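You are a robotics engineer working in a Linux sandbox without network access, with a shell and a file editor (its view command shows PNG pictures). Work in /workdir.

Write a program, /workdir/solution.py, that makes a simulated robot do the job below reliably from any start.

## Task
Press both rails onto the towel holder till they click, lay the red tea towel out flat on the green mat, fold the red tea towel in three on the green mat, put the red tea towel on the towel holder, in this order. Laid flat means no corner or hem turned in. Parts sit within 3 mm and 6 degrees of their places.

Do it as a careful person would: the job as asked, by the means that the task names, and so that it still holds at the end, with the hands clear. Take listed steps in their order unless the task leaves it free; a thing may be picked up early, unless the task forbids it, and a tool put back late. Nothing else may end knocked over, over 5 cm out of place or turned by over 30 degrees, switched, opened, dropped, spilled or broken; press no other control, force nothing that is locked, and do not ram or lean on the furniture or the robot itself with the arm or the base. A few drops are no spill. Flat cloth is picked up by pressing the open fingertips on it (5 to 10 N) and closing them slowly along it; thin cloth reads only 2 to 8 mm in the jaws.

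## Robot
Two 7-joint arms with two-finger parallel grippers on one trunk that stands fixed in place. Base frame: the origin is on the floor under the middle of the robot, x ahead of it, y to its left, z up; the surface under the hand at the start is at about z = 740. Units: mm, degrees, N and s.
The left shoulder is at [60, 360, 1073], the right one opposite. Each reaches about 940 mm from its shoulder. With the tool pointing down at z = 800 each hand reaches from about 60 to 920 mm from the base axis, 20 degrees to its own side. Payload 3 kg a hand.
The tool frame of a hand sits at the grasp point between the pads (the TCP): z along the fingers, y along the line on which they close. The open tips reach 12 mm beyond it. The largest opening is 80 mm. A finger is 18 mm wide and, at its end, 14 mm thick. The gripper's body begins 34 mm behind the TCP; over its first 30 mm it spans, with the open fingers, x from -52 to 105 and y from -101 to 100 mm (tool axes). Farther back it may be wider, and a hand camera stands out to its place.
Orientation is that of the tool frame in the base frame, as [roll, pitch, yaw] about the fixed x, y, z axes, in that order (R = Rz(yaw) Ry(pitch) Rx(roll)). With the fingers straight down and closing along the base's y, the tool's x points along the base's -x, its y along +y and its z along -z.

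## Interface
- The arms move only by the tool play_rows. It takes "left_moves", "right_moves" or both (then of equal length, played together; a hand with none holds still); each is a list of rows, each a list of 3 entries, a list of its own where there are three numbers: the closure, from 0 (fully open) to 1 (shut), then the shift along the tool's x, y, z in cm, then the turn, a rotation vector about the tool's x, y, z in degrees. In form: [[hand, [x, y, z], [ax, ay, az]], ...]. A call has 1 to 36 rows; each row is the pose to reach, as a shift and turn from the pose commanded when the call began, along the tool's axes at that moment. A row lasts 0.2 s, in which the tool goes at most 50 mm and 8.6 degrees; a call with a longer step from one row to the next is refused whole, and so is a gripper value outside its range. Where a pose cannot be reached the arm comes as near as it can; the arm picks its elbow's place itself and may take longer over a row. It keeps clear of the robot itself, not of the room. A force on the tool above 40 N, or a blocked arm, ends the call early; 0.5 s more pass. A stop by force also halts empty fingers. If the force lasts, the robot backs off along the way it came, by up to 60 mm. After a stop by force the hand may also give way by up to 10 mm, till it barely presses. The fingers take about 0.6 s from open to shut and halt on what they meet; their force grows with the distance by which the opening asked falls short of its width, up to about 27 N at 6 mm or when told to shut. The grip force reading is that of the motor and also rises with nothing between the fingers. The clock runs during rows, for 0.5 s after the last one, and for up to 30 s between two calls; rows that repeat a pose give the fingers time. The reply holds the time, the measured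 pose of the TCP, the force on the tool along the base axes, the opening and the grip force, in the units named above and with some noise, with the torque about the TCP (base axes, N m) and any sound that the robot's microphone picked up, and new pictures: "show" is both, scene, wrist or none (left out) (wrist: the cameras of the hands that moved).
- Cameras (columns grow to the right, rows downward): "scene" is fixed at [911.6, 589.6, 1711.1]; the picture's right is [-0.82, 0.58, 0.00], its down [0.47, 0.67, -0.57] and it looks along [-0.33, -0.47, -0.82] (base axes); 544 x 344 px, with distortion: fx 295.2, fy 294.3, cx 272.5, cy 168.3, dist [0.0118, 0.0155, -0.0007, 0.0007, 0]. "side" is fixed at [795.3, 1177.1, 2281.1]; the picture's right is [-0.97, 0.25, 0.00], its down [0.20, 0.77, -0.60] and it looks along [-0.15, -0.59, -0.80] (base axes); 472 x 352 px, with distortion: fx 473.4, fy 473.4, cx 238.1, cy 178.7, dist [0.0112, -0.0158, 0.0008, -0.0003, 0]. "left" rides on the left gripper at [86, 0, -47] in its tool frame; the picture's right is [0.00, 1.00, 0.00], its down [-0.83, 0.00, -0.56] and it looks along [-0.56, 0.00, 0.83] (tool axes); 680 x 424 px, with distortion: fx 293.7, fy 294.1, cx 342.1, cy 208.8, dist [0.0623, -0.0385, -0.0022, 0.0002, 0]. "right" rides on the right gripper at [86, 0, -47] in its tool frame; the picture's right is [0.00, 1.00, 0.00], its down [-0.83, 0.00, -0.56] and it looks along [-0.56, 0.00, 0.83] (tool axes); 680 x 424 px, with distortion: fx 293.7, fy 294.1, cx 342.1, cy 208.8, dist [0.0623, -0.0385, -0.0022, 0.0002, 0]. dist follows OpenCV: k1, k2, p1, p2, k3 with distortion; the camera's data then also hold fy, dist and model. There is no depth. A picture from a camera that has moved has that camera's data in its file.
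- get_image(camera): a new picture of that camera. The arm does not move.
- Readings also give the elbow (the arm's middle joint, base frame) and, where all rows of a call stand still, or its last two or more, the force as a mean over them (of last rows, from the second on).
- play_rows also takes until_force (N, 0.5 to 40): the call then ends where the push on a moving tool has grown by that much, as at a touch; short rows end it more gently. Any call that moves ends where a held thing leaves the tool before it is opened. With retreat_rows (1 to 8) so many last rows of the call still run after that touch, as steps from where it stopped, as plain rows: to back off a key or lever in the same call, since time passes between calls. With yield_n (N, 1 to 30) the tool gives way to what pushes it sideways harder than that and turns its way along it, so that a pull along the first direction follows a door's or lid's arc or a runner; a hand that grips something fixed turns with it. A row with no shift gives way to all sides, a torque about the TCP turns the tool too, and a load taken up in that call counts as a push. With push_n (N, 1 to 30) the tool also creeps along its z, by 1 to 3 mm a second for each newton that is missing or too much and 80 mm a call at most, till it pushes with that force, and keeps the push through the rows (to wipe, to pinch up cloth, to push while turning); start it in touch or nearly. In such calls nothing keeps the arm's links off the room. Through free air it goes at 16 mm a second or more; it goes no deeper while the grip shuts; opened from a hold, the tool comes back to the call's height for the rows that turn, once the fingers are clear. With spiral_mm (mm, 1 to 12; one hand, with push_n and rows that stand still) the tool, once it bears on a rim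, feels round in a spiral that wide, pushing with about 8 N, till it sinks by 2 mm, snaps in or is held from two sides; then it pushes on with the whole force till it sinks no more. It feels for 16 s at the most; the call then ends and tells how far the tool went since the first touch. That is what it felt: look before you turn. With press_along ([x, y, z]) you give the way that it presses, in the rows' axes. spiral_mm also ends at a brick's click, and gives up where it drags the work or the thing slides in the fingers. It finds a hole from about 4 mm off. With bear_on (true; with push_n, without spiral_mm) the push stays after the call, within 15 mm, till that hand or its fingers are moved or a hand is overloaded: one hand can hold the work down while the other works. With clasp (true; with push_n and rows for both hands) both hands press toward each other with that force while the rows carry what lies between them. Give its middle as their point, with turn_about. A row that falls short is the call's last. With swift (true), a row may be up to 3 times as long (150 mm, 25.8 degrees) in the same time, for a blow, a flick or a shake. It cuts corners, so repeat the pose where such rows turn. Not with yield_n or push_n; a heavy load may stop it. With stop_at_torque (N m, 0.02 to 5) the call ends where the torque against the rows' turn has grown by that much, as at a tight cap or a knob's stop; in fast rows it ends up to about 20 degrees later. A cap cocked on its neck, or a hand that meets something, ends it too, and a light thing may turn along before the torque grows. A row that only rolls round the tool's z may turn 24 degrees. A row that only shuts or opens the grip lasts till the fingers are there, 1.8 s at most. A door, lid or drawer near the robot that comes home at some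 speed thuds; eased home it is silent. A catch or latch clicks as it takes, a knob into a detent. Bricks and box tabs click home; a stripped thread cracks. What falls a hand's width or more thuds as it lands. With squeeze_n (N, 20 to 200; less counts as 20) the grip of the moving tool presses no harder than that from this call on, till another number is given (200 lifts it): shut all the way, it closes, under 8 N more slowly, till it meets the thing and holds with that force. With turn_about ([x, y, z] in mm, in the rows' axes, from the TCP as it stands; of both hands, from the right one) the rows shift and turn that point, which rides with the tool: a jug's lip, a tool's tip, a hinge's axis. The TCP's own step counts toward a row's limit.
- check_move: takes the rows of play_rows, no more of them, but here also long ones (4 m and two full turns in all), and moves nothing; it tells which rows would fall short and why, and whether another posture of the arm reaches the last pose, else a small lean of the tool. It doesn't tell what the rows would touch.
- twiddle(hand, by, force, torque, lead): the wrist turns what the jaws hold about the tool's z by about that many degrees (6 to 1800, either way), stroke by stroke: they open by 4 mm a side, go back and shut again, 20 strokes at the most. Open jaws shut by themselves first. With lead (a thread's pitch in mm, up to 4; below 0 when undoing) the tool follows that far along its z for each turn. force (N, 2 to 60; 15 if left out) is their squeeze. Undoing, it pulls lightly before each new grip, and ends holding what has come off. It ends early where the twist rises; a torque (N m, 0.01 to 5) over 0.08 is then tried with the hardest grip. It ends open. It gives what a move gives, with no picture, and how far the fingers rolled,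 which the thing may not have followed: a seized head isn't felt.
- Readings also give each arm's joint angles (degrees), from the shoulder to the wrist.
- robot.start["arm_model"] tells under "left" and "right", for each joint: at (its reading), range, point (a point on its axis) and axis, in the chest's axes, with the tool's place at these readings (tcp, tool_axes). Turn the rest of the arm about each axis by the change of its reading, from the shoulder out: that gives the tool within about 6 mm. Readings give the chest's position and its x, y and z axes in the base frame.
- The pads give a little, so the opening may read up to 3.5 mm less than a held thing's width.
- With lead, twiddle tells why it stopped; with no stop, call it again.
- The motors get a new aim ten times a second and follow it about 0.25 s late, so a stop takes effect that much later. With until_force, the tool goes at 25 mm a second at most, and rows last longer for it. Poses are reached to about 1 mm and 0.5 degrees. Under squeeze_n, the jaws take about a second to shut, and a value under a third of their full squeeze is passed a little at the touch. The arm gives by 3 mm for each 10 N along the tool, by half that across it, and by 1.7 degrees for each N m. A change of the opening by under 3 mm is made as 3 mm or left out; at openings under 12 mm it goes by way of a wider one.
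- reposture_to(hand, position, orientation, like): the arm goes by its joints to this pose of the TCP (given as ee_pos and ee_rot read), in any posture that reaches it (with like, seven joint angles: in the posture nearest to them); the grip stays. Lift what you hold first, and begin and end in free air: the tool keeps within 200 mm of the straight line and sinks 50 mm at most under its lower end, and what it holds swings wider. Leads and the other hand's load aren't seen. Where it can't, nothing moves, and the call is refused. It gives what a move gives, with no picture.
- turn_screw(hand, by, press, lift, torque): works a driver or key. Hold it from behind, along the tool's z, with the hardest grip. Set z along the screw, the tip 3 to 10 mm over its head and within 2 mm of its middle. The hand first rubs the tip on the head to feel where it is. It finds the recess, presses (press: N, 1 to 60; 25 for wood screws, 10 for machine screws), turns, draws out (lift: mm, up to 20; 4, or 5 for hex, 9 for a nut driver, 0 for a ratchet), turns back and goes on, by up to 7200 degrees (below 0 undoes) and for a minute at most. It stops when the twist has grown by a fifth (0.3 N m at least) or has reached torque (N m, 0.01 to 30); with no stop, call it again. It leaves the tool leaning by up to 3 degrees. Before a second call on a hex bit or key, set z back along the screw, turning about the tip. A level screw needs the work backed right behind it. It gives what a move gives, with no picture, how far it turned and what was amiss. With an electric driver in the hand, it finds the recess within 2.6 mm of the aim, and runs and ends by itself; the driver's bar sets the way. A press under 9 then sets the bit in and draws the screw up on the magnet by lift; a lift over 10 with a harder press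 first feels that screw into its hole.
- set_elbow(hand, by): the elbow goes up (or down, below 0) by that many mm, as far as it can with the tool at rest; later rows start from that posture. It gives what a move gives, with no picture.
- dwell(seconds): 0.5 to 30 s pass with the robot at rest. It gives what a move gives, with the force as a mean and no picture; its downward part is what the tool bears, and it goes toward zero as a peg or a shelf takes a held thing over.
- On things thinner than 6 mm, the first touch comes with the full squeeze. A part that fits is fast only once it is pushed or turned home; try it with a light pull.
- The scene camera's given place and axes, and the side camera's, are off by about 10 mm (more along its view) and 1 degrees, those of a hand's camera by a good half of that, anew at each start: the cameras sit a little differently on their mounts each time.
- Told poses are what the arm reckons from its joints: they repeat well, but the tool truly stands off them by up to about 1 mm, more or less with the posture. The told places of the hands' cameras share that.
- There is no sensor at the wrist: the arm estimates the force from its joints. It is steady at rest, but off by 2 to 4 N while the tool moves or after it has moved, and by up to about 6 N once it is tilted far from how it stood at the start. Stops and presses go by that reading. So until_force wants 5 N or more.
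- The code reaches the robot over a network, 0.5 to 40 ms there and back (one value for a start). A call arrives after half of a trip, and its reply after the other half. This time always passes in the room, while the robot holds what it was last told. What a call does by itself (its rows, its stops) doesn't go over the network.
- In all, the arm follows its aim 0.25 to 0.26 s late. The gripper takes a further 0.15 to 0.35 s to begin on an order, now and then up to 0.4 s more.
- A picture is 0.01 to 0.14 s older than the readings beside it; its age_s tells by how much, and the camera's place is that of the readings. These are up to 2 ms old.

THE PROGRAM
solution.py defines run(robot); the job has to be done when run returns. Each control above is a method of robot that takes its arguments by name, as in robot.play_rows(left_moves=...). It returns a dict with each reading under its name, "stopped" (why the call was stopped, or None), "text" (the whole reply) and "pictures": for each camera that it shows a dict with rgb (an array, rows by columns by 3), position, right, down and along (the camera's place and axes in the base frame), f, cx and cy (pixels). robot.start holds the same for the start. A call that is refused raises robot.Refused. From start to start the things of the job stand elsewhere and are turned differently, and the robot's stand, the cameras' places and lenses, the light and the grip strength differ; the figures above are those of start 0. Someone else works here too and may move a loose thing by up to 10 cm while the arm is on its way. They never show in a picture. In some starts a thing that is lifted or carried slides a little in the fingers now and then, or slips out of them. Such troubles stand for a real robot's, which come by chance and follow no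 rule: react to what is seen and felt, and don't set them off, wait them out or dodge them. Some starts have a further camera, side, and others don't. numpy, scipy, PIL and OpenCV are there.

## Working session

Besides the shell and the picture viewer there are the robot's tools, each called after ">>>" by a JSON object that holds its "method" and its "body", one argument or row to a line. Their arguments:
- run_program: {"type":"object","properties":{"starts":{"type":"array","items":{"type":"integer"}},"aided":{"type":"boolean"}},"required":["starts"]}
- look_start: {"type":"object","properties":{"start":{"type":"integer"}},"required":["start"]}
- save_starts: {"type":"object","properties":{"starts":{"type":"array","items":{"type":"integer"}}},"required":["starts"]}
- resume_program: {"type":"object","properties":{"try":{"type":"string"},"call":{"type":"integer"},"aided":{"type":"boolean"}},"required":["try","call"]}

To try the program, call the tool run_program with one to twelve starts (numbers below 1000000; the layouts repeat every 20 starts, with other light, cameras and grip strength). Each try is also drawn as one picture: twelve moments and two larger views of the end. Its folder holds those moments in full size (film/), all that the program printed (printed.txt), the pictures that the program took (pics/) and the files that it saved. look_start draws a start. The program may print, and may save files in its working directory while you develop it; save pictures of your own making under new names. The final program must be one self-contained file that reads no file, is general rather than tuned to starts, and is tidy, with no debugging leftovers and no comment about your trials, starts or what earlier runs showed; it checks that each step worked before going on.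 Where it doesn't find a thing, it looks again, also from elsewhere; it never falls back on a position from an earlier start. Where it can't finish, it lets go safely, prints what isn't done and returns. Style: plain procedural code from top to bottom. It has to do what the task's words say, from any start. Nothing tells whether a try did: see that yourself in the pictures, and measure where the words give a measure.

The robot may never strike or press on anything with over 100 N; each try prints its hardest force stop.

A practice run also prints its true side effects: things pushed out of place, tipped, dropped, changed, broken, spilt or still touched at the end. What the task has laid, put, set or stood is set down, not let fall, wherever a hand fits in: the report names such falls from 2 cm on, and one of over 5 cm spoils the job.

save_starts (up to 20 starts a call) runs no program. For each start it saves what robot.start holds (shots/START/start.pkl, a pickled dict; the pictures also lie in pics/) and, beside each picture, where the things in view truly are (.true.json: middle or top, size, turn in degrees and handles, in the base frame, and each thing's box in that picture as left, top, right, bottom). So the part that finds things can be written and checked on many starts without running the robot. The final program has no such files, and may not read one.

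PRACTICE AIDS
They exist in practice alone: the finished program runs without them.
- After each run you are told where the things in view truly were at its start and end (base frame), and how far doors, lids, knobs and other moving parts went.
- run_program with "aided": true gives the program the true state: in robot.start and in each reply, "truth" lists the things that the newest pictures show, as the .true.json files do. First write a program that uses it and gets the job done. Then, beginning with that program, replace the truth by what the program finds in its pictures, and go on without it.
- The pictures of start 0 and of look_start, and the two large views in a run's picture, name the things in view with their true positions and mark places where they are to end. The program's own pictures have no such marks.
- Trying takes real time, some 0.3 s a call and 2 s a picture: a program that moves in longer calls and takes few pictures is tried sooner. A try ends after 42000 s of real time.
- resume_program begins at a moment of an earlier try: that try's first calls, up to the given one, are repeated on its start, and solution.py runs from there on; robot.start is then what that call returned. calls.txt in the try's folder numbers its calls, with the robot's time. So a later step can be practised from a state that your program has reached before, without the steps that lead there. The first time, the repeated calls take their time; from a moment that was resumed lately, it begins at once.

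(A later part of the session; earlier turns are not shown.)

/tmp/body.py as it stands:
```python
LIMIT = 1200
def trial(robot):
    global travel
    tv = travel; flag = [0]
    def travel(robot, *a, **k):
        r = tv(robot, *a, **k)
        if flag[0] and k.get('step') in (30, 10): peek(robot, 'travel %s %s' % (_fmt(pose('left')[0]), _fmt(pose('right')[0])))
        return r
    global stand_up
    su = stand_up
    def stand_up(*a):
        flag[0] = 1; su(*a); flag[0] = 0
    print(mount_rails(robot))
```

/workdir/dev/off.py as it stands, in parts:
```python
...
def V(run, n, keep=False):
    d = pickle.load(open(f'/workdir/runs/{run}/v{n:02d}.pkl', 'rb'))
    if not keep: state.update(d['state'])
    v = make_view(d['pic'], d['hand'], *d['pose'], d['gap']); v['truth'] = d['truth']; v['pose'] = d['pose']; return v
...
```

```bash
cd /workdir; cat src/50_cloth_vision*
```

```text
# ---------------------------------------------------------------- seeing the towel

def spot_towel(view, z=TABLE + 2):
    """The towel from above: its patch, its rim and the run of its stripes."""
    middle = state['mat']['xy']
    grid = plan_grid(middle + [-212, -660], middle + [480, 640], 1.5)
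    level = levels(view, grid, z)
    red = cv2.morphologyEx((level < RED).astype(np.uint8), cv2.MORPH_OPEN, disc(3))
    patches = blobs(cv2.morphologyEx(red, cv2.MORPH_CLOSE, disc(13)), 2500)
    if not patches:
        return None
    mask = patches[0]
    blue = np.nan_to_num(plan(view, 'logs', grid, z)[..., 2])
    core = cv2.erode(red, disc(5)).astype(np.float32)
    red_blue = cv2.blur(blue * core, (31, 31)) / np.maximum(cv2.blur(core, (31, 31)), 1e-3)
    white = (blue > red_blue + 1.0) & (level < 0.25)
    mask = mask | (white & (cv2.dilate(mask.astype(np.uint8), disc(11)) > 0))
    mask = cv2.morphologyEx(mask.astype(np.uint8), cv2.MORPH_CLOSE, disc(5))
    contour = max(cv2.findContours(mask, cv2.RETR_EXTERNAL, cv2.CHAIN_APPROX_NONE)[0], key=len)
    mask = cv2.fillPoly(np.zeros_like(mask), [contour], 1)
    rim = grid[contour[:, 0, 1], contour[:, 0, 0]]
    run = np.r_[0, np.cumsum(np.linalg.norm(np.diff(rim, axis=0), axis=1))]
    rim = np.stack([np.interp(np.arange(0, run[-1], 2.0), run, rim[:, k]) for k in (0, 1)], 1)
    slope = np.gradient(smooth(np.nan_to_num(level)))
    points = grid[mask > 0]
    return {'grid': grid, 'mask': mask, 'rim': rim, 'points': points, 'xy': points.mean(0),
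            'opened': len(points) * 1.5 ** 2 / (LONG * SHORT), 'level': level,
            'stripes': -(slope[0] + 1j * slope[1]) ** 2 * cv2.erode(mask, disc(7)),
            'cut_off': np.isnan(level[cv2.dilate(mask, disc(7)) > 0]).sum() > 20}


def cells_of(towel, points):
    cells = np.rint((points - towel['grid'][0, 0]) / 1.5).astype(int)
    return (np.clip(cells[..., 0], 0, towel['mask'].shape[0] - 1), np.clip(cells[..., 1], 0, towel['mask'].shape[1] - 1))


def stripe_run(towel, xy, radius):
    """Heading of the stripes round a place, and how well they agree on it (0 to 1)."""
    near = towel['points'][np.linalg.norm(towel['points'] - xy, axis=1) < radius]
    votes = towel['stripes'][cells_of(towel, near)]
    return np.degrees(np.angle(votes.sum())) / 2, abs(votes.sum()) / (np.abs(votes).sum() + 1e-9)


def true_corners(towel):
    """Corners of the rim where one hem runs with the stripes and the other across them."""
    rim = towel['rim']
    back, ahead = np.roll(rim, 18, 0) - rim, np.roll(rim, -18, 0) - rim
    sharpness = np.sum(back * ahead, 1) / (np.linalg.norm(back, axis=1) * np.linalg.norm(ahead, axis=1) + 1e-9)
    corners = []
    for k in np.argsort(-sharpness):
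        if sharpness[k] < -0.5:
            break
        around = np.roll(rim, 26 - k, 0)[:53]
        if sharpness[k] < np.roll(sharpness, 10 - k)[:21].max():
            continue
        middles = [around[:22].mean(0), around[31:].mean(0)]
        sides = [np.linalg.eigh(np.cov(part.T))[1][:, 1] for part in (around[:22], around[31:])]
        sides = [side * np.sign(side @ (middle - rim[k])) for side, middle in zip(sides, middles)]
        if abs(sides[0] @ sides[1]) > 0.5:
            continue
        xy = middles[0] + sides[0] * np.linalg.solve(np.c_[sides[0], -sides[1]], middles[1] - middles[0])[0]
        inside = xy + 28 * (sides[0] + sides[1])
        if not towel['mask'][cells_of(towel, inside)] or np.linalg.norm(xy - rim[k]) > 9:
            continue
        beyond = xy + np.array([20 * sides[0] - 6 * sides[1], 20 * sides[1] - 6 * sides[0]])
        if np.isnan(towel['level'][cells_of(towel, beyond)]).any():
            continue
        stripes, agreement = stripe_run(towel, inside, 30)
        long, short = sorted(sides, key=lambda side: -abs(side @ way(stripes)))
        misfit = abs(nearest_turn(heading(long) - stripes, 0)) + abs(nearest_turn(heading(short) - stripes - 90, 0))
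        if misfit < 30 and agreement > 0.55:
            inward = way(heading(long) + 90)
            corners.append({'xy': xy, 'long': long, 'inward': inward * np.sign(inward @ short), 'misfit': misfit})
    return corners


def outline_box(towel):
    """Middle, length, width and heading of the smallest rectangle round the towel."""
    middle, size, angle = cv2.minAreaRect(towel['rim'].astype(np.float32))
    return np.array(middle), max(size), min(size), angle + 90 * (size[1] > size[0])


def off_mat(towel):
    """By how much the towel stands out over the mat's edge."""
    mat = state['mat']
    local = (towel['rim'] - mat['xy']) @ np.array([way(mat['yaw']), way(mat['yaw'] + 90)]).T
    return (np.abs(local) - mat['size'][:2] / 2).max()


def lies_flat(towel):
    _, length, breadth, _ = outline_box(towel)
    return (len(true_corners(towel)) == 4 and towel['opened'] > 0.9
            and towel['opened'] * LONG * SHORT > 0.9 * length * breadth and off_mat(towel) < 2)


def lies_folded(towel):
    _, length, breadth, _ = outline_box(towel)
    return (SHORT - 22 < length < SHORT + 22 and LONG / 3 - 18 < breadth < LONG / 3 + 25
            and towel['opened'] * LONG * SHORT > 0.85 * length * breadth)


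def look_at_towel(robot, xy, hand='left', yaw=0, z=TABLE + 2):
    """The whole towel, seen from above its middle; it is sought all over the table if need be."""
    elsewhere = [state['mat']['xy'] + [0, y] for y in (0, 330, -330)]
    towel = None
    for _ in range(5):
        towel = spot_towel(look(robot, hand, xy, yaw, 470), z)
        if towel and np.linalg.norm(towel['xy'] - xy) < (45 if towel['cut_off'] else 110):
            break
        if not towel and not elsewhere:
            break
        xy = towel['xy'] if towel else elsewhere.pop(0)
        hand = 'left' if xy[1] > -130 else 'right'
    return towel


def clear_of_holder(xy, yaw):
    """Whether a hand that pinches there keeps its fingers off the board and its body off the rails."""
    board = state['board']
    local = (np.reshape(xy, (-1, 2)) - board['xy']) @ np.array([way(board['yaw']), way(board['yaw'] + 90)]).T
    clear = np.all(np.abs(local) < [105, 45], 1) | np.any(np.abs(local) > np.array(BOARD[:2]) / 2 + 48, 1)
    for rail in state['rails']:
        for along in np.linspace(-BAR[0] / 2, BAR[0] / 2, 9):
            offset = rail['xy'] + along * way(rail['yaw']) - np.reshape(xy, (-1, 2))
            clear &= (np.abs(offset @ way(yaw) + 26) > 90) | (np.abs(offset @ way(yaw + 90)) > 113)
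    return clear


def pinch_poses(spots):
    """For each hand the pose with its fingertips on the cloth at (xy, yaw), and by how much reach and room fall short."""
    options = {}
    for hand, (xy, yaw) in spots.items():
        touch = at(xy, surface(xy) + 15)
        options[hand] = [(touch - 12 * at(axes[:2, 2], 0), axes) for _, axes in pitchings(hand, touch, yaw)]
    return easiest(options)


def pinch_spot(towel, hand, wanted, yaw, freedom, turn_cost):
    """The place and yaw nearest to the wanted ones at which both open fingertips land on cloth."""
    near = towel['points'][np.linalg.norm(towel['points'] - wanted, axis=1) < 130][::3]
    best = None
    for turn in np.arange(-freedom, freedom + 1, 15):
        tips = np.array([a * way(yaw + turn) + b * way(yaw + turn + 90) for a in (-7, 7) for b in (-37, -31, 0, 31, 37)])
        fits = towel['mask'][cells_of(towel, near[:, None] + tips)].all(1) & clear_of_holder(near, yaw + turn)
        costs = np.where(fits, np.linalg.norm(near - wanted, axis=1) + turn_cost * abs(turn), np.inf)
        if fits.any() and (best is None or costs.min() < best[0]):
            spot = near[costs.argmin()], yaw + turn
            if pinch_poses({hand: spot})[1] < 13:
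                best = costs.min(), spot


def rough_corners(towel):
    """The four outermost points of a towel that lies nearly open, described like true corners."""
    axes = np.array([way(outline_box(towel)[3] + turn) for turn in (0, 90)])
    return [{'xy': towel['rim'][np.argmax(towel['rim'] @ (signs @ axes))],
             'long': -signs[0] * axes[0], 'inward': -signs[1] * axes[1]} for signs in QUARTERS]


def hems_of(towel):
    """The hems that run from a corner for most of their length, each with its two ends."""
    corners, hems = true_corners(towel), []
    for corner in corners or (rough_corners(towel) if towel['opened'] > 0.66 else []):
        for length, along_hem, across_hem in ((LONG, 'long', 'inward'), (SHORT, 'inward', 'long')):
            offsets = towel['points'] - corner['xy']
            along, off = offsets @ corner[along_hem], np.abs(offsets @ corner[across_hem])
            reach = along - 0.5 * off - 1.2 * np.maximum(off - 0.08 * along, 0)
            end = towel['points'][np.argmax(np.where(along < length + 12, reach, -np.inf))]
            run, span = unit(end - corner['xy']), np.linalg.norm(end - corner['xy'])
            if not 0.6 * length < span < length + 25 or run @ corner[along_hem] < 0.88:
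                continue
            inward = way(heading(run) + 90) * np.sign(way(heading(run) + 90) @ corner[across_hem])
            beside = corner['xy'] + np.linspace(0.15, 0.85, 15)[:, None] * span * run - 32 * inward
            mates = [other for other in corners if np.linalg.norm(other['xy'] - end) < 35
                     and other[along_hem] @ run < -0.8 and other[across_hem] @ inward > 0.7]
            other = mates[0] if mates else {'xy': end, along_hem: -run, across_hem: inward}
            hems.append({'ends': [corner, other], 'length': length, 'span': span, 'inward': inward,
                         'clean': bool(mates), 'exposed': 1 - towel['mask'][cells_of(towel, beside)].mean()})
    return hems


def hem_grips(towel, hem):
    """How hard it is to take the hem, and for each hand a pinch along the stripes at one end; None if it can't be done.

    A grip's `turn` is the hand's yaw once the hem runs along y, and `away` leads from the corner into the cloth.
    """
    choices = []
    for ends in (hem['ends'], hem['ends'][::-1]):
        yaw = nearest_turn(heading(ends[0]['xy'] - ends[1]['xy']) - 90, 0, 360)
        grips = {}
        for hand, end, side in zip(HANDS, ends, (-1, 1)):
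            turn = side * (90 if hem['length'] == SHORT else 180 * (side * yaw < -45))
            square = nearest_turn(heading(end['long']) + 90, yaw + turn)
            wanted = end['xy'] + 42 * end['long'] + 10 * end['inward']
            spot = abs(yaw) < 125 and pinch_spot(towel, hand, wanted, square, 30, 0.6)
            if spot:
                grips[hand] = {'spot': spot, 'turn': turn + spot[1] - square, 'astray': np.linalg.norm(spot[0] - wanted),
                               'away': way(nearest_turn(spot[1] + 90, heading(end['long'])))}
        if len(grips) == 2:
            miss = pinch_poses({hand: grip['spot'] for hand, grip in grips.items()})[1]
            if miss < 25 and np.linalg.norm(grips['left']['spot'][0] - grips['right']['spot'][0]) > 0.55 * hem['length']:
                choices.append((miss + 0.05 * abs(yaw) + 0.3 * sum(grip['astray'] for grip in grips.values()), grips))
    return min(choices, key=lambda choice: choice[0]) if choices else None


def choose_hem(towel, last_held, long_lays):
    """The hem most likely to open the towel when it hangs from it, with its grips; None if there is none."""
    hems = []
    for hem in hems_of(towel):
        merit = 200 * min(hem['span'] / hem['length'], 0.97) + 30 * hem['clean'] + 40 * hem['exposed']
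        if last_held is not None:
            merit += 0.1 * min(np.linalg.norm((hem['ends'][0]['xy'] + hem['ends'][1]['xy']) / 2 - last_held), SHORT)
        if hem['length'] == LONG:
            merit += 70 - 30 * long_lays if towel['opened'] > 0.66 or hem['clean'] and hem['span'] > 0.85 * LONG else -70
        hems.append((merit, hem))
    for merit, hem in sorted(hems, key=lambda item: -item[0]):
        taken = merit > 150 and hem_grips(towel, hem)
        if taken:
            return dict(hem, grips=taken[1])
    return None
```

```bash
cd /workdir; cat src/60_cloth*; cat src/90_run.py; cat dev/hooks.py; ls dev; ls runs
```

```text
# ---------------------------------------------------------------- handling the towel

def pinch(robot, spots, slides=None, opening=60):
    """Presses the open fingertips on the cloth at (xy, yaw), slides them if asked, and shuts them along it."""
    poses, _ = pinch_poses(spots)
    farthest = max(touch[0] for touch, _ in poses.values())
    above = {hand: (touch + [0, 0, 45 if touch[0] < farthest - 100 else 95], axes, opening)
             for hand, (touch, axes) in poses.items()}
    if not (go(robot, **above) if len(above) == 2 else go_alone(robot, *next(iter(above.items())))):
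        return False
    if not travel(robot, **{hand: [(touch + [0, 0, rise], axes) for rise in (24, 8, 0)] for hand, (touch, axes) in poses.items()}):
        return False
    rows = {}
    for hand in spots:
        position, axes = pose(hand)
        slide = at(slides[hand], 0) if slides else np.zeros(3)
        rows[hand] = [(position + s * slide, axes, width) for s, width in
                      ((0, opening), (0, opening), (0.5, opening), (1, opening), (1, 0), (1, 0))]
    play(robot, rows, push_n=8)
    travel(robot, rest=1, **{hand: [(pose(hand)[0] + [0, 0, 12], pose(hand)[1])] for hand in spots})
    return all(holds(hand) for hand in spots)


def lift_off(robot, hands):
    """Takes the fingertips off the cloth, slowly at first so that it doesn't spring."""
    here = {hand: pose(hand) + (state['opening'][hand],) for hand in hands}
    play(robot, {hand: [(position + [0, 0, rise], axes, opening) for rise in (1.5, 3, 5, 12, 40, 80)]
                 for hand, (position, axes, opening) in here.items()})


def smooth_out(robot, outward, opening=62):
    """Opens the pinches with the fingertips pressed on the cloth, so that the outer ones draw the pleats out."""
    rows = {}
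    for hand, toward in outward.items():
        position, axes = pose(hand)
        slide = (opening / 2 + 6) * at(way(nearest_turn(yaw_of(axes) + 90, heading(toward))), 0)
        rows[hand] = [(position + s * slide, axes, width * opening) for s, width in
                      ((0, 0), (0, 0.25), (0.25, 0.5), (0.5, 0.75), (0.75, 1), (1, 1), (1, 1), (1, 1))]
    play(robot, rows, push_n=5)
    lift_off(robot, outward)


def put_down(robot):
    """Lowers to the table whatever cloth is still held, clear of the holder, and opens both hands."""
    for hand in HANDS:
        position, axes = pose(hand)
        if holds(hand) and position[2] > TABLE + 45:
            xy = np.array([position[0], max(position[1], state['mat']['xy'][1] - 130)])
            low = at(xy, TABLE + 28)
            travel(robot, **{hand: [(at(xy, position[2]), axes), pitched(hand, low, yaw_of(axes))]})
    shut = [hand for hand in HANDS if state['opening'][hand] == 0]
    if shut:
        let_go(robot, shut, 60)


def grip_tip(robot, hand, towel, toward):
    """Pinches the part of the towel that stands out farthest that way."""
    for attempt in range(3):
        tip = towel['points'][np.argmax(towel['points'] @ toward)]
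        inward = unit(towel['points'][np.linalg.norm(towel['points'] - tip, axis=1) < 60].mean(0) - tip)
        spot = pinch_spot(towel, hand, tip + (10 + 25 * attempt) * inward, easy_yaw(hand, tip) / 2, 75, 0.08)
        if not spot:
            break
        if pinch(robot, {hand: spot}, opening=60 + 6 * attempt):
            return True
        let_go(robot, [hand], 60)
        towel = spot_towel(look(robot, hand, tip + 60 * inward, 0, 400))
        if not towel:
            break
    return False


def hang_and_trail(robot, hand):
    """Lets the towel hang from one hand, then lays it in a band along the mat; returns where the band begins."""
    middle = state['mat']['xy']
    side = 1 if hand == 'left' else -1
    begin = np.array([np.clip(middle[0] - 40, 430, 540), middle[1] / 2 - 50 if hand == 'left' else 170])
    position, axes = pose(hand)
    high, low = at(begin, 1275), at(begin + [0, side * (510 if hand == 'left' else 290)], 780)
    lifted = at(position, 1050) + 0.3 * at(begin - position[:2], 0)
    if not travel(robot, rest=3, **{hand: [(position + [0, 0, 60], axes), leaning(hand, lifted, 0),
                                           leaning(hand, high, 0)]}) or not holds(hand):
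        return None
    travel(robot, **{hand: [(low, down(0))]})
    return begin if holds(hand) else None


def carry_both(robot, turns, places, **options):
    """Takes both hands through (middle, z, half their distance, yaw), each turned by its own angle from that yaw."""
    route = []
    for middle, z, half, yaw in places:
        tilted = pitchings if z < 800 else leanings
        route.append(easiest({hand: tilted(hand, at(middle + side * half * way(yaw + 90), z), yaw + turns[hand])
                              for hand, side in zip(HANDS, (1, -1))})[0])
    return travel(robot, **options, **{hand: [poses[hand] for poses in route] for hand in HANDS})


def between_hands():
    """The middle between the hands, half their distance, and the way they face."""
    left, right = pose('left')[0][:2], pose('right')[0][:2]
    return (left + right) / 2, np.linalg.norm(left - right) / 2, nearest_turn(heading(left - right) - 90, 0, 360)


def hang(robot, turns, place, top, widest):
    """Lifts what both hands hold till it hangs free over a place and draws it taut; half its width, or None if it slipped."""
    middle, half, yaw = between_hands()
    half = min(half, widest - 15)
    lifted = carry_both(robot, turns, [(middle + s * (place - middle), z, half, yaw * turned) for s, z, turned in
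                                       ((0.1, 830, 0.8), (0.45, (top + 860) / 2, 0.4), (0.85, top + 15, 0), (1, top, 0))],
                        step=40, rest=1)
    if not lifted or not all(holds(hand) for hand in HANDS):
        return None
    slack = carry_both(robot, turns, [(place, top, widest, 0)], step=5, until_force=5)
    return between_hands()[1] - (0 if slack else 3) if all(holds(hand) for hand in HANDS) else None


def hang_and_lay(robot, turns, widest, hanging, end, onward):
    """Lets the towel hang from both hands, and lays it along x till they are at `end`; False if it slipped."""
    begin = np.array([np.clip(end[0] - onward * (hanging + 70), 270, 850), end[1]])
    half = hang(robot, turns, begin, TABLE + hanging + 50, widest)
    if not half:
        return False
    laid = carry_both(robot, turns, [
        (begin + [onward * 8, 0], TABLE + hanging + 28, half, 0), (end - [onward * 45, 0], TABLE + 37, half, 0),
        (end - [onward * 12, 0], TABLE + 26, half - 1, 0), (end, TABLE + 15, half - 4, 0)], step=35)
    return laid and all(holds(hand) for hand in HANDS)


def shake_out(robot, towel, attempt):
    """Hangs the towel by a tip, so that a corner comes lowest, then lays it stretched between those two."""
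    middle = state['mat']['xy']
    hand = 'left' if towel['xy'][1] > middle[1] - 120 else 'right'
    outward = towel['rim'] - towel['xy']
    merit = np.linalg.norm(outward, axis=1) + 0.3 * outward @ way(90 + 130 * attempt * (hand == 'left'))
    for corner in true_corners(towel):
        merit += 80 * (np.linalg.norm(towel['rim'] - corner['xy'], axis=1) < 15)
    merit -= 500 * np.array([spare_reach(hand, at(xy, TABLE + 14), down(0, -15)) < 0 for xy in towel['rim']])
    if not grip_tip(robot, hand, towel, unit(outward[np.argmax(merit)])):
        return
    at_hem = hand == 'left' and gap(hand) < 3.8 and attempt % 2 == 0
    begin = hang_and_trail(robot, hand)
    if begin is not None and not at_hem:
        put_down(robot)
        towel = hand == 'left' and look_at_towel(robot, begin + [0, 230])
        begin = hang_and_trail(robot, 'left') if towel and grip_tip(robot, 'left', towel, way(-90)) else None
    if begin is None:
        return
    towel = spot_towel(look(robot, 'right', begin + [0, 90], 0, 400))
    if towel and grip_tip(robot, 'right', towel, way(-90)):
        turns = {'left': 0, 'right': yaw_of(pose('right')[1]) - between_hands()[2]}
        hang_and_lay(robot, turns, 250, 280, np.array([max(middle[0] + 130, 660), middle[1] + 80]), 1)


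def lay_by_hem(robot, hem):
    """Takes a hem near both ends and lays the towel out from it, on the mat if it is a long one; returns its place."""
    grips, middle = hem['grips'], state['mat']['xy']
    if not pinch(robot, {hand: grip['spot'] for hand, grip in grips.items()},
                 {hand: 28 * grip['away'] for hand, grip in grips.items()}):
        return None
    onward = -np.sign(hem['inward'] @ way(between_hands()[2]))
    if hem['length'] == LONG:
        widest, hanging = 180, 270
        end = middle + [onward * (SHORT / 2 - 20) + np.clip((520 - middle[0]) / 8, -10, 10), 4 if hem['clean'] else 15]
        outward = {'left': way(90), 'right': way(-90)}
    else:
        widest, hanging = 140, 385
        end = np.array([750 if onward > 0 else max(middle[0] - 150, 380), middle[1] / 2 + 30])
        outward = {hand: onward * way(0) for hand in HANDS}
    if not hang_and_lay(robot, {hand: grip['turn'] for hand, grip in grips.items()}, widest, hanging, end, onward):
        return None
    smooth_out(robot, outward)
    return end


def spread_towel(robot):
    """Works the towel till it lies flat on the mat; returns how it lies then."""
    xy, last_held, shakes, long_lays, lays = state['mat']['xy'] + [-30, 300], None, 0, 0, 0
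    for _ in range(14):
        towel = look_at_towel(robot, xy)
        if not towel or lies_flat(towel):
            return towel
        lays = 0 if towel['opened'] > 0.66 else lays
        hem = choose_hem(towel, last_held, long_lays) if lays < 3 else None
        if hem:
            last_held, lays = lay_by_hem(robot, hem), lays + 1
            long_lays = long_lays + 1 if hem['length'] == LONG else 0
        else:
            shake_out(robot, towel, shakes)
            last_held, shakes, long_lays, lays = None, shakes + 1, 0, 0
        put_down(robot)
        xy = state['mat']['xy'] + [20, 40]
    return None


def fold_grips(towel):
    """Pinches at both long hems, a third of the way along them; their `away` leads to the longer part."""
    corners = [corner['xy'] for corner in true_corners(towel)]
    corners.sort(key=lambda xy: xy[0])
    hems = [sorted(corners[:2], key=lambda xy: xy[1]), sorted(corners[2:], key=lambda xy: xy[1])]
    across = unit(sum(hems[1]) - sum(hems[0]))
    choices = []
    for order in (1, -1):
        ends = []
        for (first, last), side in zip((hem[::order] for hem in hems), (1, -1)):
            along = unit(last - first)
            ends.append({'xy': (2 * first + last) / 3 - 42 * along, 'long': along, 'inward': side * across})
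        choices.append(hem_grips(towel, {'ends': ends, 'length': SHORT}))
    return min(filter(None, choices), key=lambda choice: choice[0], default=(0, None))[1]


def fold_towel(robot, towel):
    """Lifts the towel at a third of its length, lays its long end on the mat and the two other thirds back over that."""
    grips = fold_grips(towel)
    if not grips or not pinch(robot, {hand: grip['spot'] for hand, grip in grips.items()}):
        return False
    turns = {hand: grip['turn'] for hand, grip in grips.items()}
    onward = -np.sign(grips['left']['away'] @ way(between_hands()[2])) * way(0)
    middle = state['mat']['xy']
    hem = middle + [np.clip(520 - middle[0], -50, 50), 80] - LONG / 6 * onward
    half = hang(robot, turns, hem - 25 * onward, TABLE + 320, 140)
    if not half or not carry_both(robot, turns, [(hem + along * onward, TABLE + height, half, 0) for along, height in FOLDING],
                                  step=20) or not all(holds(hand) for hand in HANDS):
        return False
    here = {hand: pose(hand) for hand in HANDS}
    play(robot, {hand: [(position + at(-onward * shift, rise), axes, 30) for shift, rise in
                        ((0, 0), (15, 1), (30, 2), (45, 3), (55, 20), (55, 60))]
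                 for hand, (position, axes) in here.items()})
    return True


def carry_plan(towel):
    """Where and at which yaw to pinch an end of the folded towel, and the way and yaw for laying it on the holder."""
    middle, length, _, angle = outline_box(towel)
    board, plans = state['board'], []
    for lead in (angle, angle + 180):
        for onward in (board['yaw'], board['yaw'] + 180):
            for flip in (0, 180):
                grip = middle + (length / 2 - 12) * way(lead)
                begin, end = (board['xy'] + s * way(onward) for s in (-190, SHORT / 2 - 12))
                yaws = [nearest_turn(course + flip, easy_yaw('right', xy), 360) for course, xy in ((lead, grip), (onward, end))]
                strain = max(abs(yaw - easy_yaw('right', xy)) for yaw, xy in zip(yaws, (grip, end)))
                spare = min(spare_reach('right', at(xy, z), down(0)) for xy, z in ((grip, TABLE + 20), (end, BOARD_TOP + 20)))
                room = min(begin[1], end[1]) - state['mat']['xy'][1] + TABLE_END - 100
                plans.append((3 * min(spare, 10) + 3 * min(room, 0) - max(strain, 90) - 0.05 * abs(yaws[1] - yaws[0]),
                              (grip, yaws[0], way(onward), yaws[1])))
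    return max(plans, key=lambda item: item[0])[1]


def carry_stack(robot, towel):
    """Lifts the folded towel by one end and draws it onto the holder between the rails; False if it slipped."""
    grip, yaw, onward, last_yaw = carry_plan(towel)
    if not pinch(robot, {'right': (grip, yaw)}, opening=78):
        return False
    middle, end = towel['xy'], state['board']['xy'] + (SHORT / 2 - 12) * onward
    top, begin = BAR_HEIGHT + SHORT + 25, end - (SHORT + 35) * onward
    route = [(at((grip + middle) / 2, TABLE + 130), yaw), (at(middle, top), yaw),
             (at((middle + begin) / 2, top), (yaw + last_yaw) / 2), (at(begin, top), last_yaw)]
    travel(robot, step=30, rest=4, right=[leaning('right', place, turn) for place, turn in route])
    if not holds('right'):
        return False
    route = [at(begin + 8 * onward, BOARD_TOP + SHORT + 5), at(end - 45 * onward, BOARD_TOP + 45),
             at(end - 12 * onward, BOARD_TOP + 32), at(end, BOARD_TOP + 21)]
    travel(robot, step=25, right=[pitched('right', place, last_yaw) for place in route])
    if not holds('right'):
        return False
    play(robot, {'right': [pose('right') + (width,) for width in (0, 0, 40, 78, 78)]}, push_n=4)
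    lift_off(robot, ['right'])
    return True


def run(robot):
    state.update(readings=robot.start, opening={hand: 80 for hand in HANDS}, clicks=0, tints={},
                 mount={hand: np.zeros(6) for hand in HANDS})
    if not survey(robot):
        return print('no survey')
    if not mount_rails(robot):
        return print('rails failed')
    home = dict(state['board'])
    if not clear_mat(robot):
        return print('slide failed')
    towel = spread_towel(robot)
    if not towel:
        return print('not flat')
    if not fold_towel(robot, towel):
        put_down(robot)
        return print('fold failed')
    towel = look_at_towel(robot, state['mat']['xy'])
    print('folded', lies_folded(towel), np.round(outline_box(towel)[1:]))


# ======== development hooks (not part of the final program)
import pickle as _pk, time as _tm, functools as _ft, traceback as _tb
_D = {'n': 0, 'depth': 0, 't0': _tm.time()}
def _fmt(x, d=0):
    if isinstance(x, np.ndarray): return str(np.round(x, 1).tolist()) if x.size < 8 else '<a>'
    if isinstance(x, (float, np.floating)): return ('%.2f' if abs(x) < 2 else '%.1f') % x
    if isinstance(x, dict): return '{' + ' '.join('%s:%s' % (k, _fmt(v, d + 1)) for k, v in x.items() if k not in ('grid', 'mask', 'rim', 'points', 'level', 'stripes', 'size', 'edge', 'swell', 'ends')) + '}'
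    if isinstance(x, (list, tuple)): return '(' + ' '.join(_fmt(v, d + 1) for v in x) + ')'
    return str(x) if isinstance(x, (str, int, bool, np.bool_, type(None), np.integer)) else ''
def _log(*a):
    with open('log.txt', 'a') as f: f.write('%6.1f %4d ' % (state.get('readings', {}).get('time_s', 0), _tm.time() - _D['t0']) + '  ' * _D['depth'] + ' '.join(map(str, a)) + '\n')
def _trace(name):
    fn = globals()[name]
    @_ft.wraps(fn)
    def w(*a, **k):
        _log('>', name, _fmt(a[1:])[:170]); _D['depth'] += 1
        try: r = fn(*a, **k)
        finally: _D['depth'] -= 1
        _log('<', name, _fmt(r)[:260], 'w', gap('left'), gap('right')); return r
    globals()[name] = w
for _n in TRACE:
    if _n in globals(): _trace(_n)
_play = play
def play(robot, rows, **o):
    r = _play(robot, rows, **o); R = state['readings']; _D['calls'] = _D.get('calls', 0) + 1
    odd = [l[:150] for l in R['text'].splitlines() if l.startswith('heard') or 'short' in l or 'reach' in l]
    miss = max(np.linalg.norm(pose(h)[0] - p[-1][0]) for h, p in rows.items())
    if odd or R['stopped'] or miss > 5 or 'push_n' in o:
        _log('! call', _D['calls'], o, *['%s %s F%s w%s' % (h[0], _fmt(pose(h)[0]), _fmt(np.array(R[h + '_contact_force'])), gap(h)) for h in rows], 'miss %.0f' % miss, (R['stopped'] or '')[:90], odd)
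    return r
def photo(robot, hand):
    r = robot.get_image(camera=hand); pic = r['pictures'][hand]; _D['n'] += 1; _D['calls'] = _D.get('calls', 0) + 1
    keep = {k: v for k, v in state.items() if k != 'readings'}
    _pk.dump(dict(pic=pic, hand=hand, pose=pose(hand), gap=gap(hand), truth=r.get('truth'), state=keep), open('v%02d.pkl' % _D['n'], 'wb'))
    T = [t for t in r.get('truth') or [] if t['name'] == 'red tea towel']
    _log('photo', 'v%02d' % _D['n'], hand, 'call', _D['calls'], *([T[0].get('lies_open'), np.array(T[0].get('own_corners', [])).astype(int).tolist()] if T else []))
    return make_view(pic, hand, *pose(hand), gap(hand))
_run = run
def run(robot):
    _D['t0'] = _tm.time()
    try: _run(robot)
    except Exception: _log(_tb.format_exc()); print(_tb.format_exc()[-400:])
def peek(robot, tag, cam='scene'):
    r = robot.get_image(camera=cam); _D['calls'] = _D.get('calls', 0) + 1; _D['p'] = _D.get('p', 0) + 1
    cv2.imwrite('p%02d.png' % _D['p'], r['pictures'][cam]['rgb'][..., ::-1])
    T = [t for t in r.get('truth') or [] if t['name'] == 'red tea towel']
    _log('peek p%02d' % _D['p'], tag, 'call', _D['calls'], 'w', gap('left'), gap('right'), *([T[0].get('lies_open'), np.array(T[0].get('own_corners', [])).astype(int).tolist()] if T else []))
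class Late(Exception): pass
LIMIT = globals().get('LIMIT', 5400)
_play2 = play
def play(robot, rows, **o):
    if _tm.time() - _D['t0'] > LIMIT: raise Late()
    return _play2(robot, rows, **o)
_raise = raise_elbow
def raise_elbow(robot, hand):
    before = state['readings']; _raise(robot, hand)
    if state['readings'] is not before:
        _D['calls'] = _D.get('calls', 0) + 1
        _log('! elbow', hand, _fmt(pose(hand)[0]), before[hand + '_elbow'], state['readings'][hand + '_elbow'])
after.py
base.py
cam.py
choose.py
fake.py
hooks.py
mk.py
mont.py
mont2.py
off.py
peeks.py
short.sh
src_013
towels.py
002_start0
003_start0
004_start1
004_start2
004_start3
004_start4
005_start0
005_start1
005_start2
005_start3
005_start4
005_start5
005_start6
005_start7
006_start7
007_start0
007_start1
007_start11
007_start12
007_start14
007_start16
007_start17
007_start18
007_start19
007_start3
007_start6
007_start8
008_start7
009_start7
010_start7
011_start7
012_start0
012_start1
012_start14
012_start19
012_start2
012_start3
012_start4
012_start5
012_start6
012_start7
012_start8
012_start9
013_start0
013_start1
013_start14
013_start19
013_start2
013_start3
013_start4
013_start5
013_start6
013_start7
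013_start8
013_start9
014_start14
015_start14
016_start14
017_start14
018_start14
019_start5
```

```bash
cd /workdir; cat dev/off.py; cat dev/short.sh; ls runs/013_start0 | head -30; cat dev/mk.py; ls /tmp/*.py | tail -20
```

```text
import pickle, glob, time, sys, os, re
exec(''.join(open(f).read() for f in sorted(glob.glob('/workdir/src/[1-8]*.py'))))
np.set_printoptions(precision=1, suppress=True)
def V(run, n, keep=False):
    d = pickle.load(open(f'/workdir/runs/{run}/v{n:02d}.pkl', 'rb'))
    if not keep: state.update(d['state'])
    v = make_view(d['pic'], d['hand'], *d['pose'], d['gap']); v['truth'] = d['truth']; v['pose'] = d['pose']; return v
def T(v, name): return [x for x in v['truth'] if x['name'] == name]
def grid_of(ims, cols, w=None):
    if w: ims = [cv2.resize(i, (w, int(w * ims[0].shape[0] / ims[0].shape[1])), interpolation=cv2.INTER_AREA) for i in ims]
    while len(ims) % cols: ims.append(ims[0] * 0)
    cv2.imwrite('/tmp/a.png', np.vstack([np.hstack(ims[i:i + cols]) for i in range(0, len(ims), cols)]))
def shown(v, tag=''):
    im = np.array(v['rgb'][..., ::-1]); im[np.isnan(v['tint'])] //= 2; cv2.putText(im, tag, (4, 24), 0, .9, (0, 255, 255), 2); return im
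#!/bin/bash
# short.sh run from-pattern count
awk -v p="$2" 'f||$0~p{f=1;print}' runs/$1/log.txt | grep -v -E "(> set_down|< set_down|> look_at|> take_bar|< look_at_towel|> lies_flat|< lies_flat False|> choose_hem|< pinch True|> smooth_out|< smooth_out)" | sed -E 's/stopped in row . \((right|left) hand\): the force on the tool changed by as much as was asked; the//; s/\{xy:[^}]*opened:([0-9.]+)[^}]*\}/T\1/; s/ \[\[.*\]\]$//; s/out of reach, approached as far as the arm can/OOR/; s/  +/ /g' | cut -c1-${4:-210} | head -${3:-60}
calls.txt
film
film.png
log.txt
pics
printed.txt
solution.py
v01.pkl
v02.pkl
v03.pkl
v04.pkl
v05.pkl
v06.pkl
v07.pkl
v08.pkl
v09.pkl
v10.pkl
v11.pkl
v12.pkl
v13.pkl
v14.pkl
v15.pkl
v16.pkl
v17.pkl
v18.pkl
v19.pkl
v20.pkl
v21.pkl
v22.pkl
v23.pkl
# mk.py run vNN body.py : builds a dev solution.py that resumes with the state saved at that photo
import sys, pickle, base64, subprocess, re
run, n, body = sys.argv[1:4]
d = pickle.load(open(f'/workdir/runs/{run}/v{int(n):02d}.pkl', 'rb'))
src = f'''
import pickle, base64
def run(robot):
    state.update(pickle.loads(base64.b64decode({base64.b64encode(pickle.dumps(d['state'])).decode()!r})))
    state['readings'] = robot.start
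    _D['calls'] = {int(re.search(r'photo v%02d \w+ call (\d+)' % int(n), open(f'/workdir/runs/{run}/log.txt').read()).group(1))}
    trial(robot)
''' + open(body).read()
open('/tmp/resume_run.py', 'w').write(src)
subprocess.run(['/workdir/build.sh', 'dev', '/tmp/resume_run.py'])
print(re.search(r'photo v%02d \w+ call (\d+)' % int(n), open(f'/workdir/runs/{run}/log.txt').read()).group(0))
/tmp/body.py
/tmp/e1.py
/tmp/g.py
/tmp/resume_run.py
/tmp/t.py
/tmp/t1.py
/tmp/t2.py
/tmp/t3.py
/tmp/t4.py
/tmp/t5.py
/tmp/t6.py
/tmp/t7.py
/tmp/t8.py
```

```bash
cd /workdir; cat > /tmp/t1.py <<'EOF'
exec(open('/workdir/dev/off.py').read())
import collections
v=V('013_start0',5)
for t in v['truth']: print({k:(t[k] if k!='own_corners' else '') for k in t})
EOF
python3 /tmp/t1.py; grep -A3 "> look_at_holder" runs/013_start0/log.txt | head -40
```

```text
{'name': 'towel holder', 'centre': [476.0, -335.0, 754.0], 'size': [220.0, 310.0, 28.0], 'yaw': 130.0, 'tilt': 0, 'foot_top_z': [740.0, 768.0]}
{'name': 'side rail', 'centre': [453.0, -307.0, 778.0], 'size': [18.0, 220.0, 48.0], 'yaw': 130.0, 'tilt': 0, 'foot_top_z': [754.0, 802.0]}
{'name': 'side rail', 'centre': [499.0, -363.0, 778.0], 'size': [18.0, 220.0, 48.0], 'yaw': 130.0, 'tilt': 0, 'foot_top_z': [754.0, 802.0]}
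{'name': 'red tea towel', 'centre': [442.0, 367.0, 762.0], 'corners': [[380.0, 301.0, 771.0], [506.0, 261.0, 742.0], [508.0, 469.0, 742.0], [438.0, 480.0, 743.0]], 'top_z': 813.0, 'own_corners': '', 'lies_open': 0.21}
{'name': 'green mat', 'top': [470.0, -5.0, 740.0], 'size': [510.0, 340.0], 'yaw': -90.0}
{'name': 'towel holder', 'top': [476.0, -335.0, 754.0], 'size': [180.0, 310.0], 'yaw': 130.0}
   9.3   41 > look_at_holder ()
  12.4   54   photo v07 right call 11 0.21 [[473, 348, 741], [506, 261, 742], [362, 409, 741], [508, 469, 742]]
  12.4   55 < look_at_holder True w 13.9 13.5
  12.4   55 > mount_rail ({xy:[501.7, -361.0] z:791.5 yaw:-139.3 support:1.1 feet:[0.7, -0.8]} -1)
--
  62.3  327 > look_at_holder ()
  65.6  341   photo v09 right call 53 0.21 [[473, 348, 741], [506, 261, 742], [362, 409, 741], [508, 469, 742]]
  65.6  341 < look_at_holder True w 13.9 13.9
  65.6  341 > mount_rail ({xy:[509.4, -372.4] z:793.2 yaw:-138.4 support:1.0 feet:[-0.7, 0.7]} -1)
--
  82.5  410 > look_at_holder ()
  85.8  419   photo v11 right call 66 0.21 [[473, 348, 741], [506, 261, 742], [362, 409, 741], [508, 469, 742]]
  85.8  419 < look_at_holder True w 13.9 13.9
  85.8  419 > mount_rail ({xy:[452.8, -306.2] z:791.9 yaw:-139.4 support:1.0 feet:[0.6, -0.8]} 1)
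--
 104.9  504 > look_at_holder ()
 108.2  517   photo v13 right call 81 0.21 [[473, 348, 741], [506, 261, 742], [362, 409, 741], [508, 469, 742]]
 110.0  525   photo v14 right call 83 0.21 [[473, 348, 741], [506, 261, 742], [362, 409, 741], [508, 469, 742]]
 113.7  541   photo v15 right call 85 0.21 [[473, 348, 741], [506, 261, 742], [362, 409, 741], [508, 469, 742]]
--
 129.6  595   > look_at_holder ()
 132.9  606     photo v18 right call 97 0.21 [[473, 348, 741], [506, 261, 742], [362, 409, 741], [508, 469, 742]]
 134.8  613     photo v19 right call 99 0.21 [[473, 348, 741], [506, 261, 742], [362, 409, 741], [508, 469, 742]]
 138.5  624     photo v20 right call 101 0.21 [[473, 348, 741], [506, 261, 742], [362, 409, 741], [508, 469, 742]]
```

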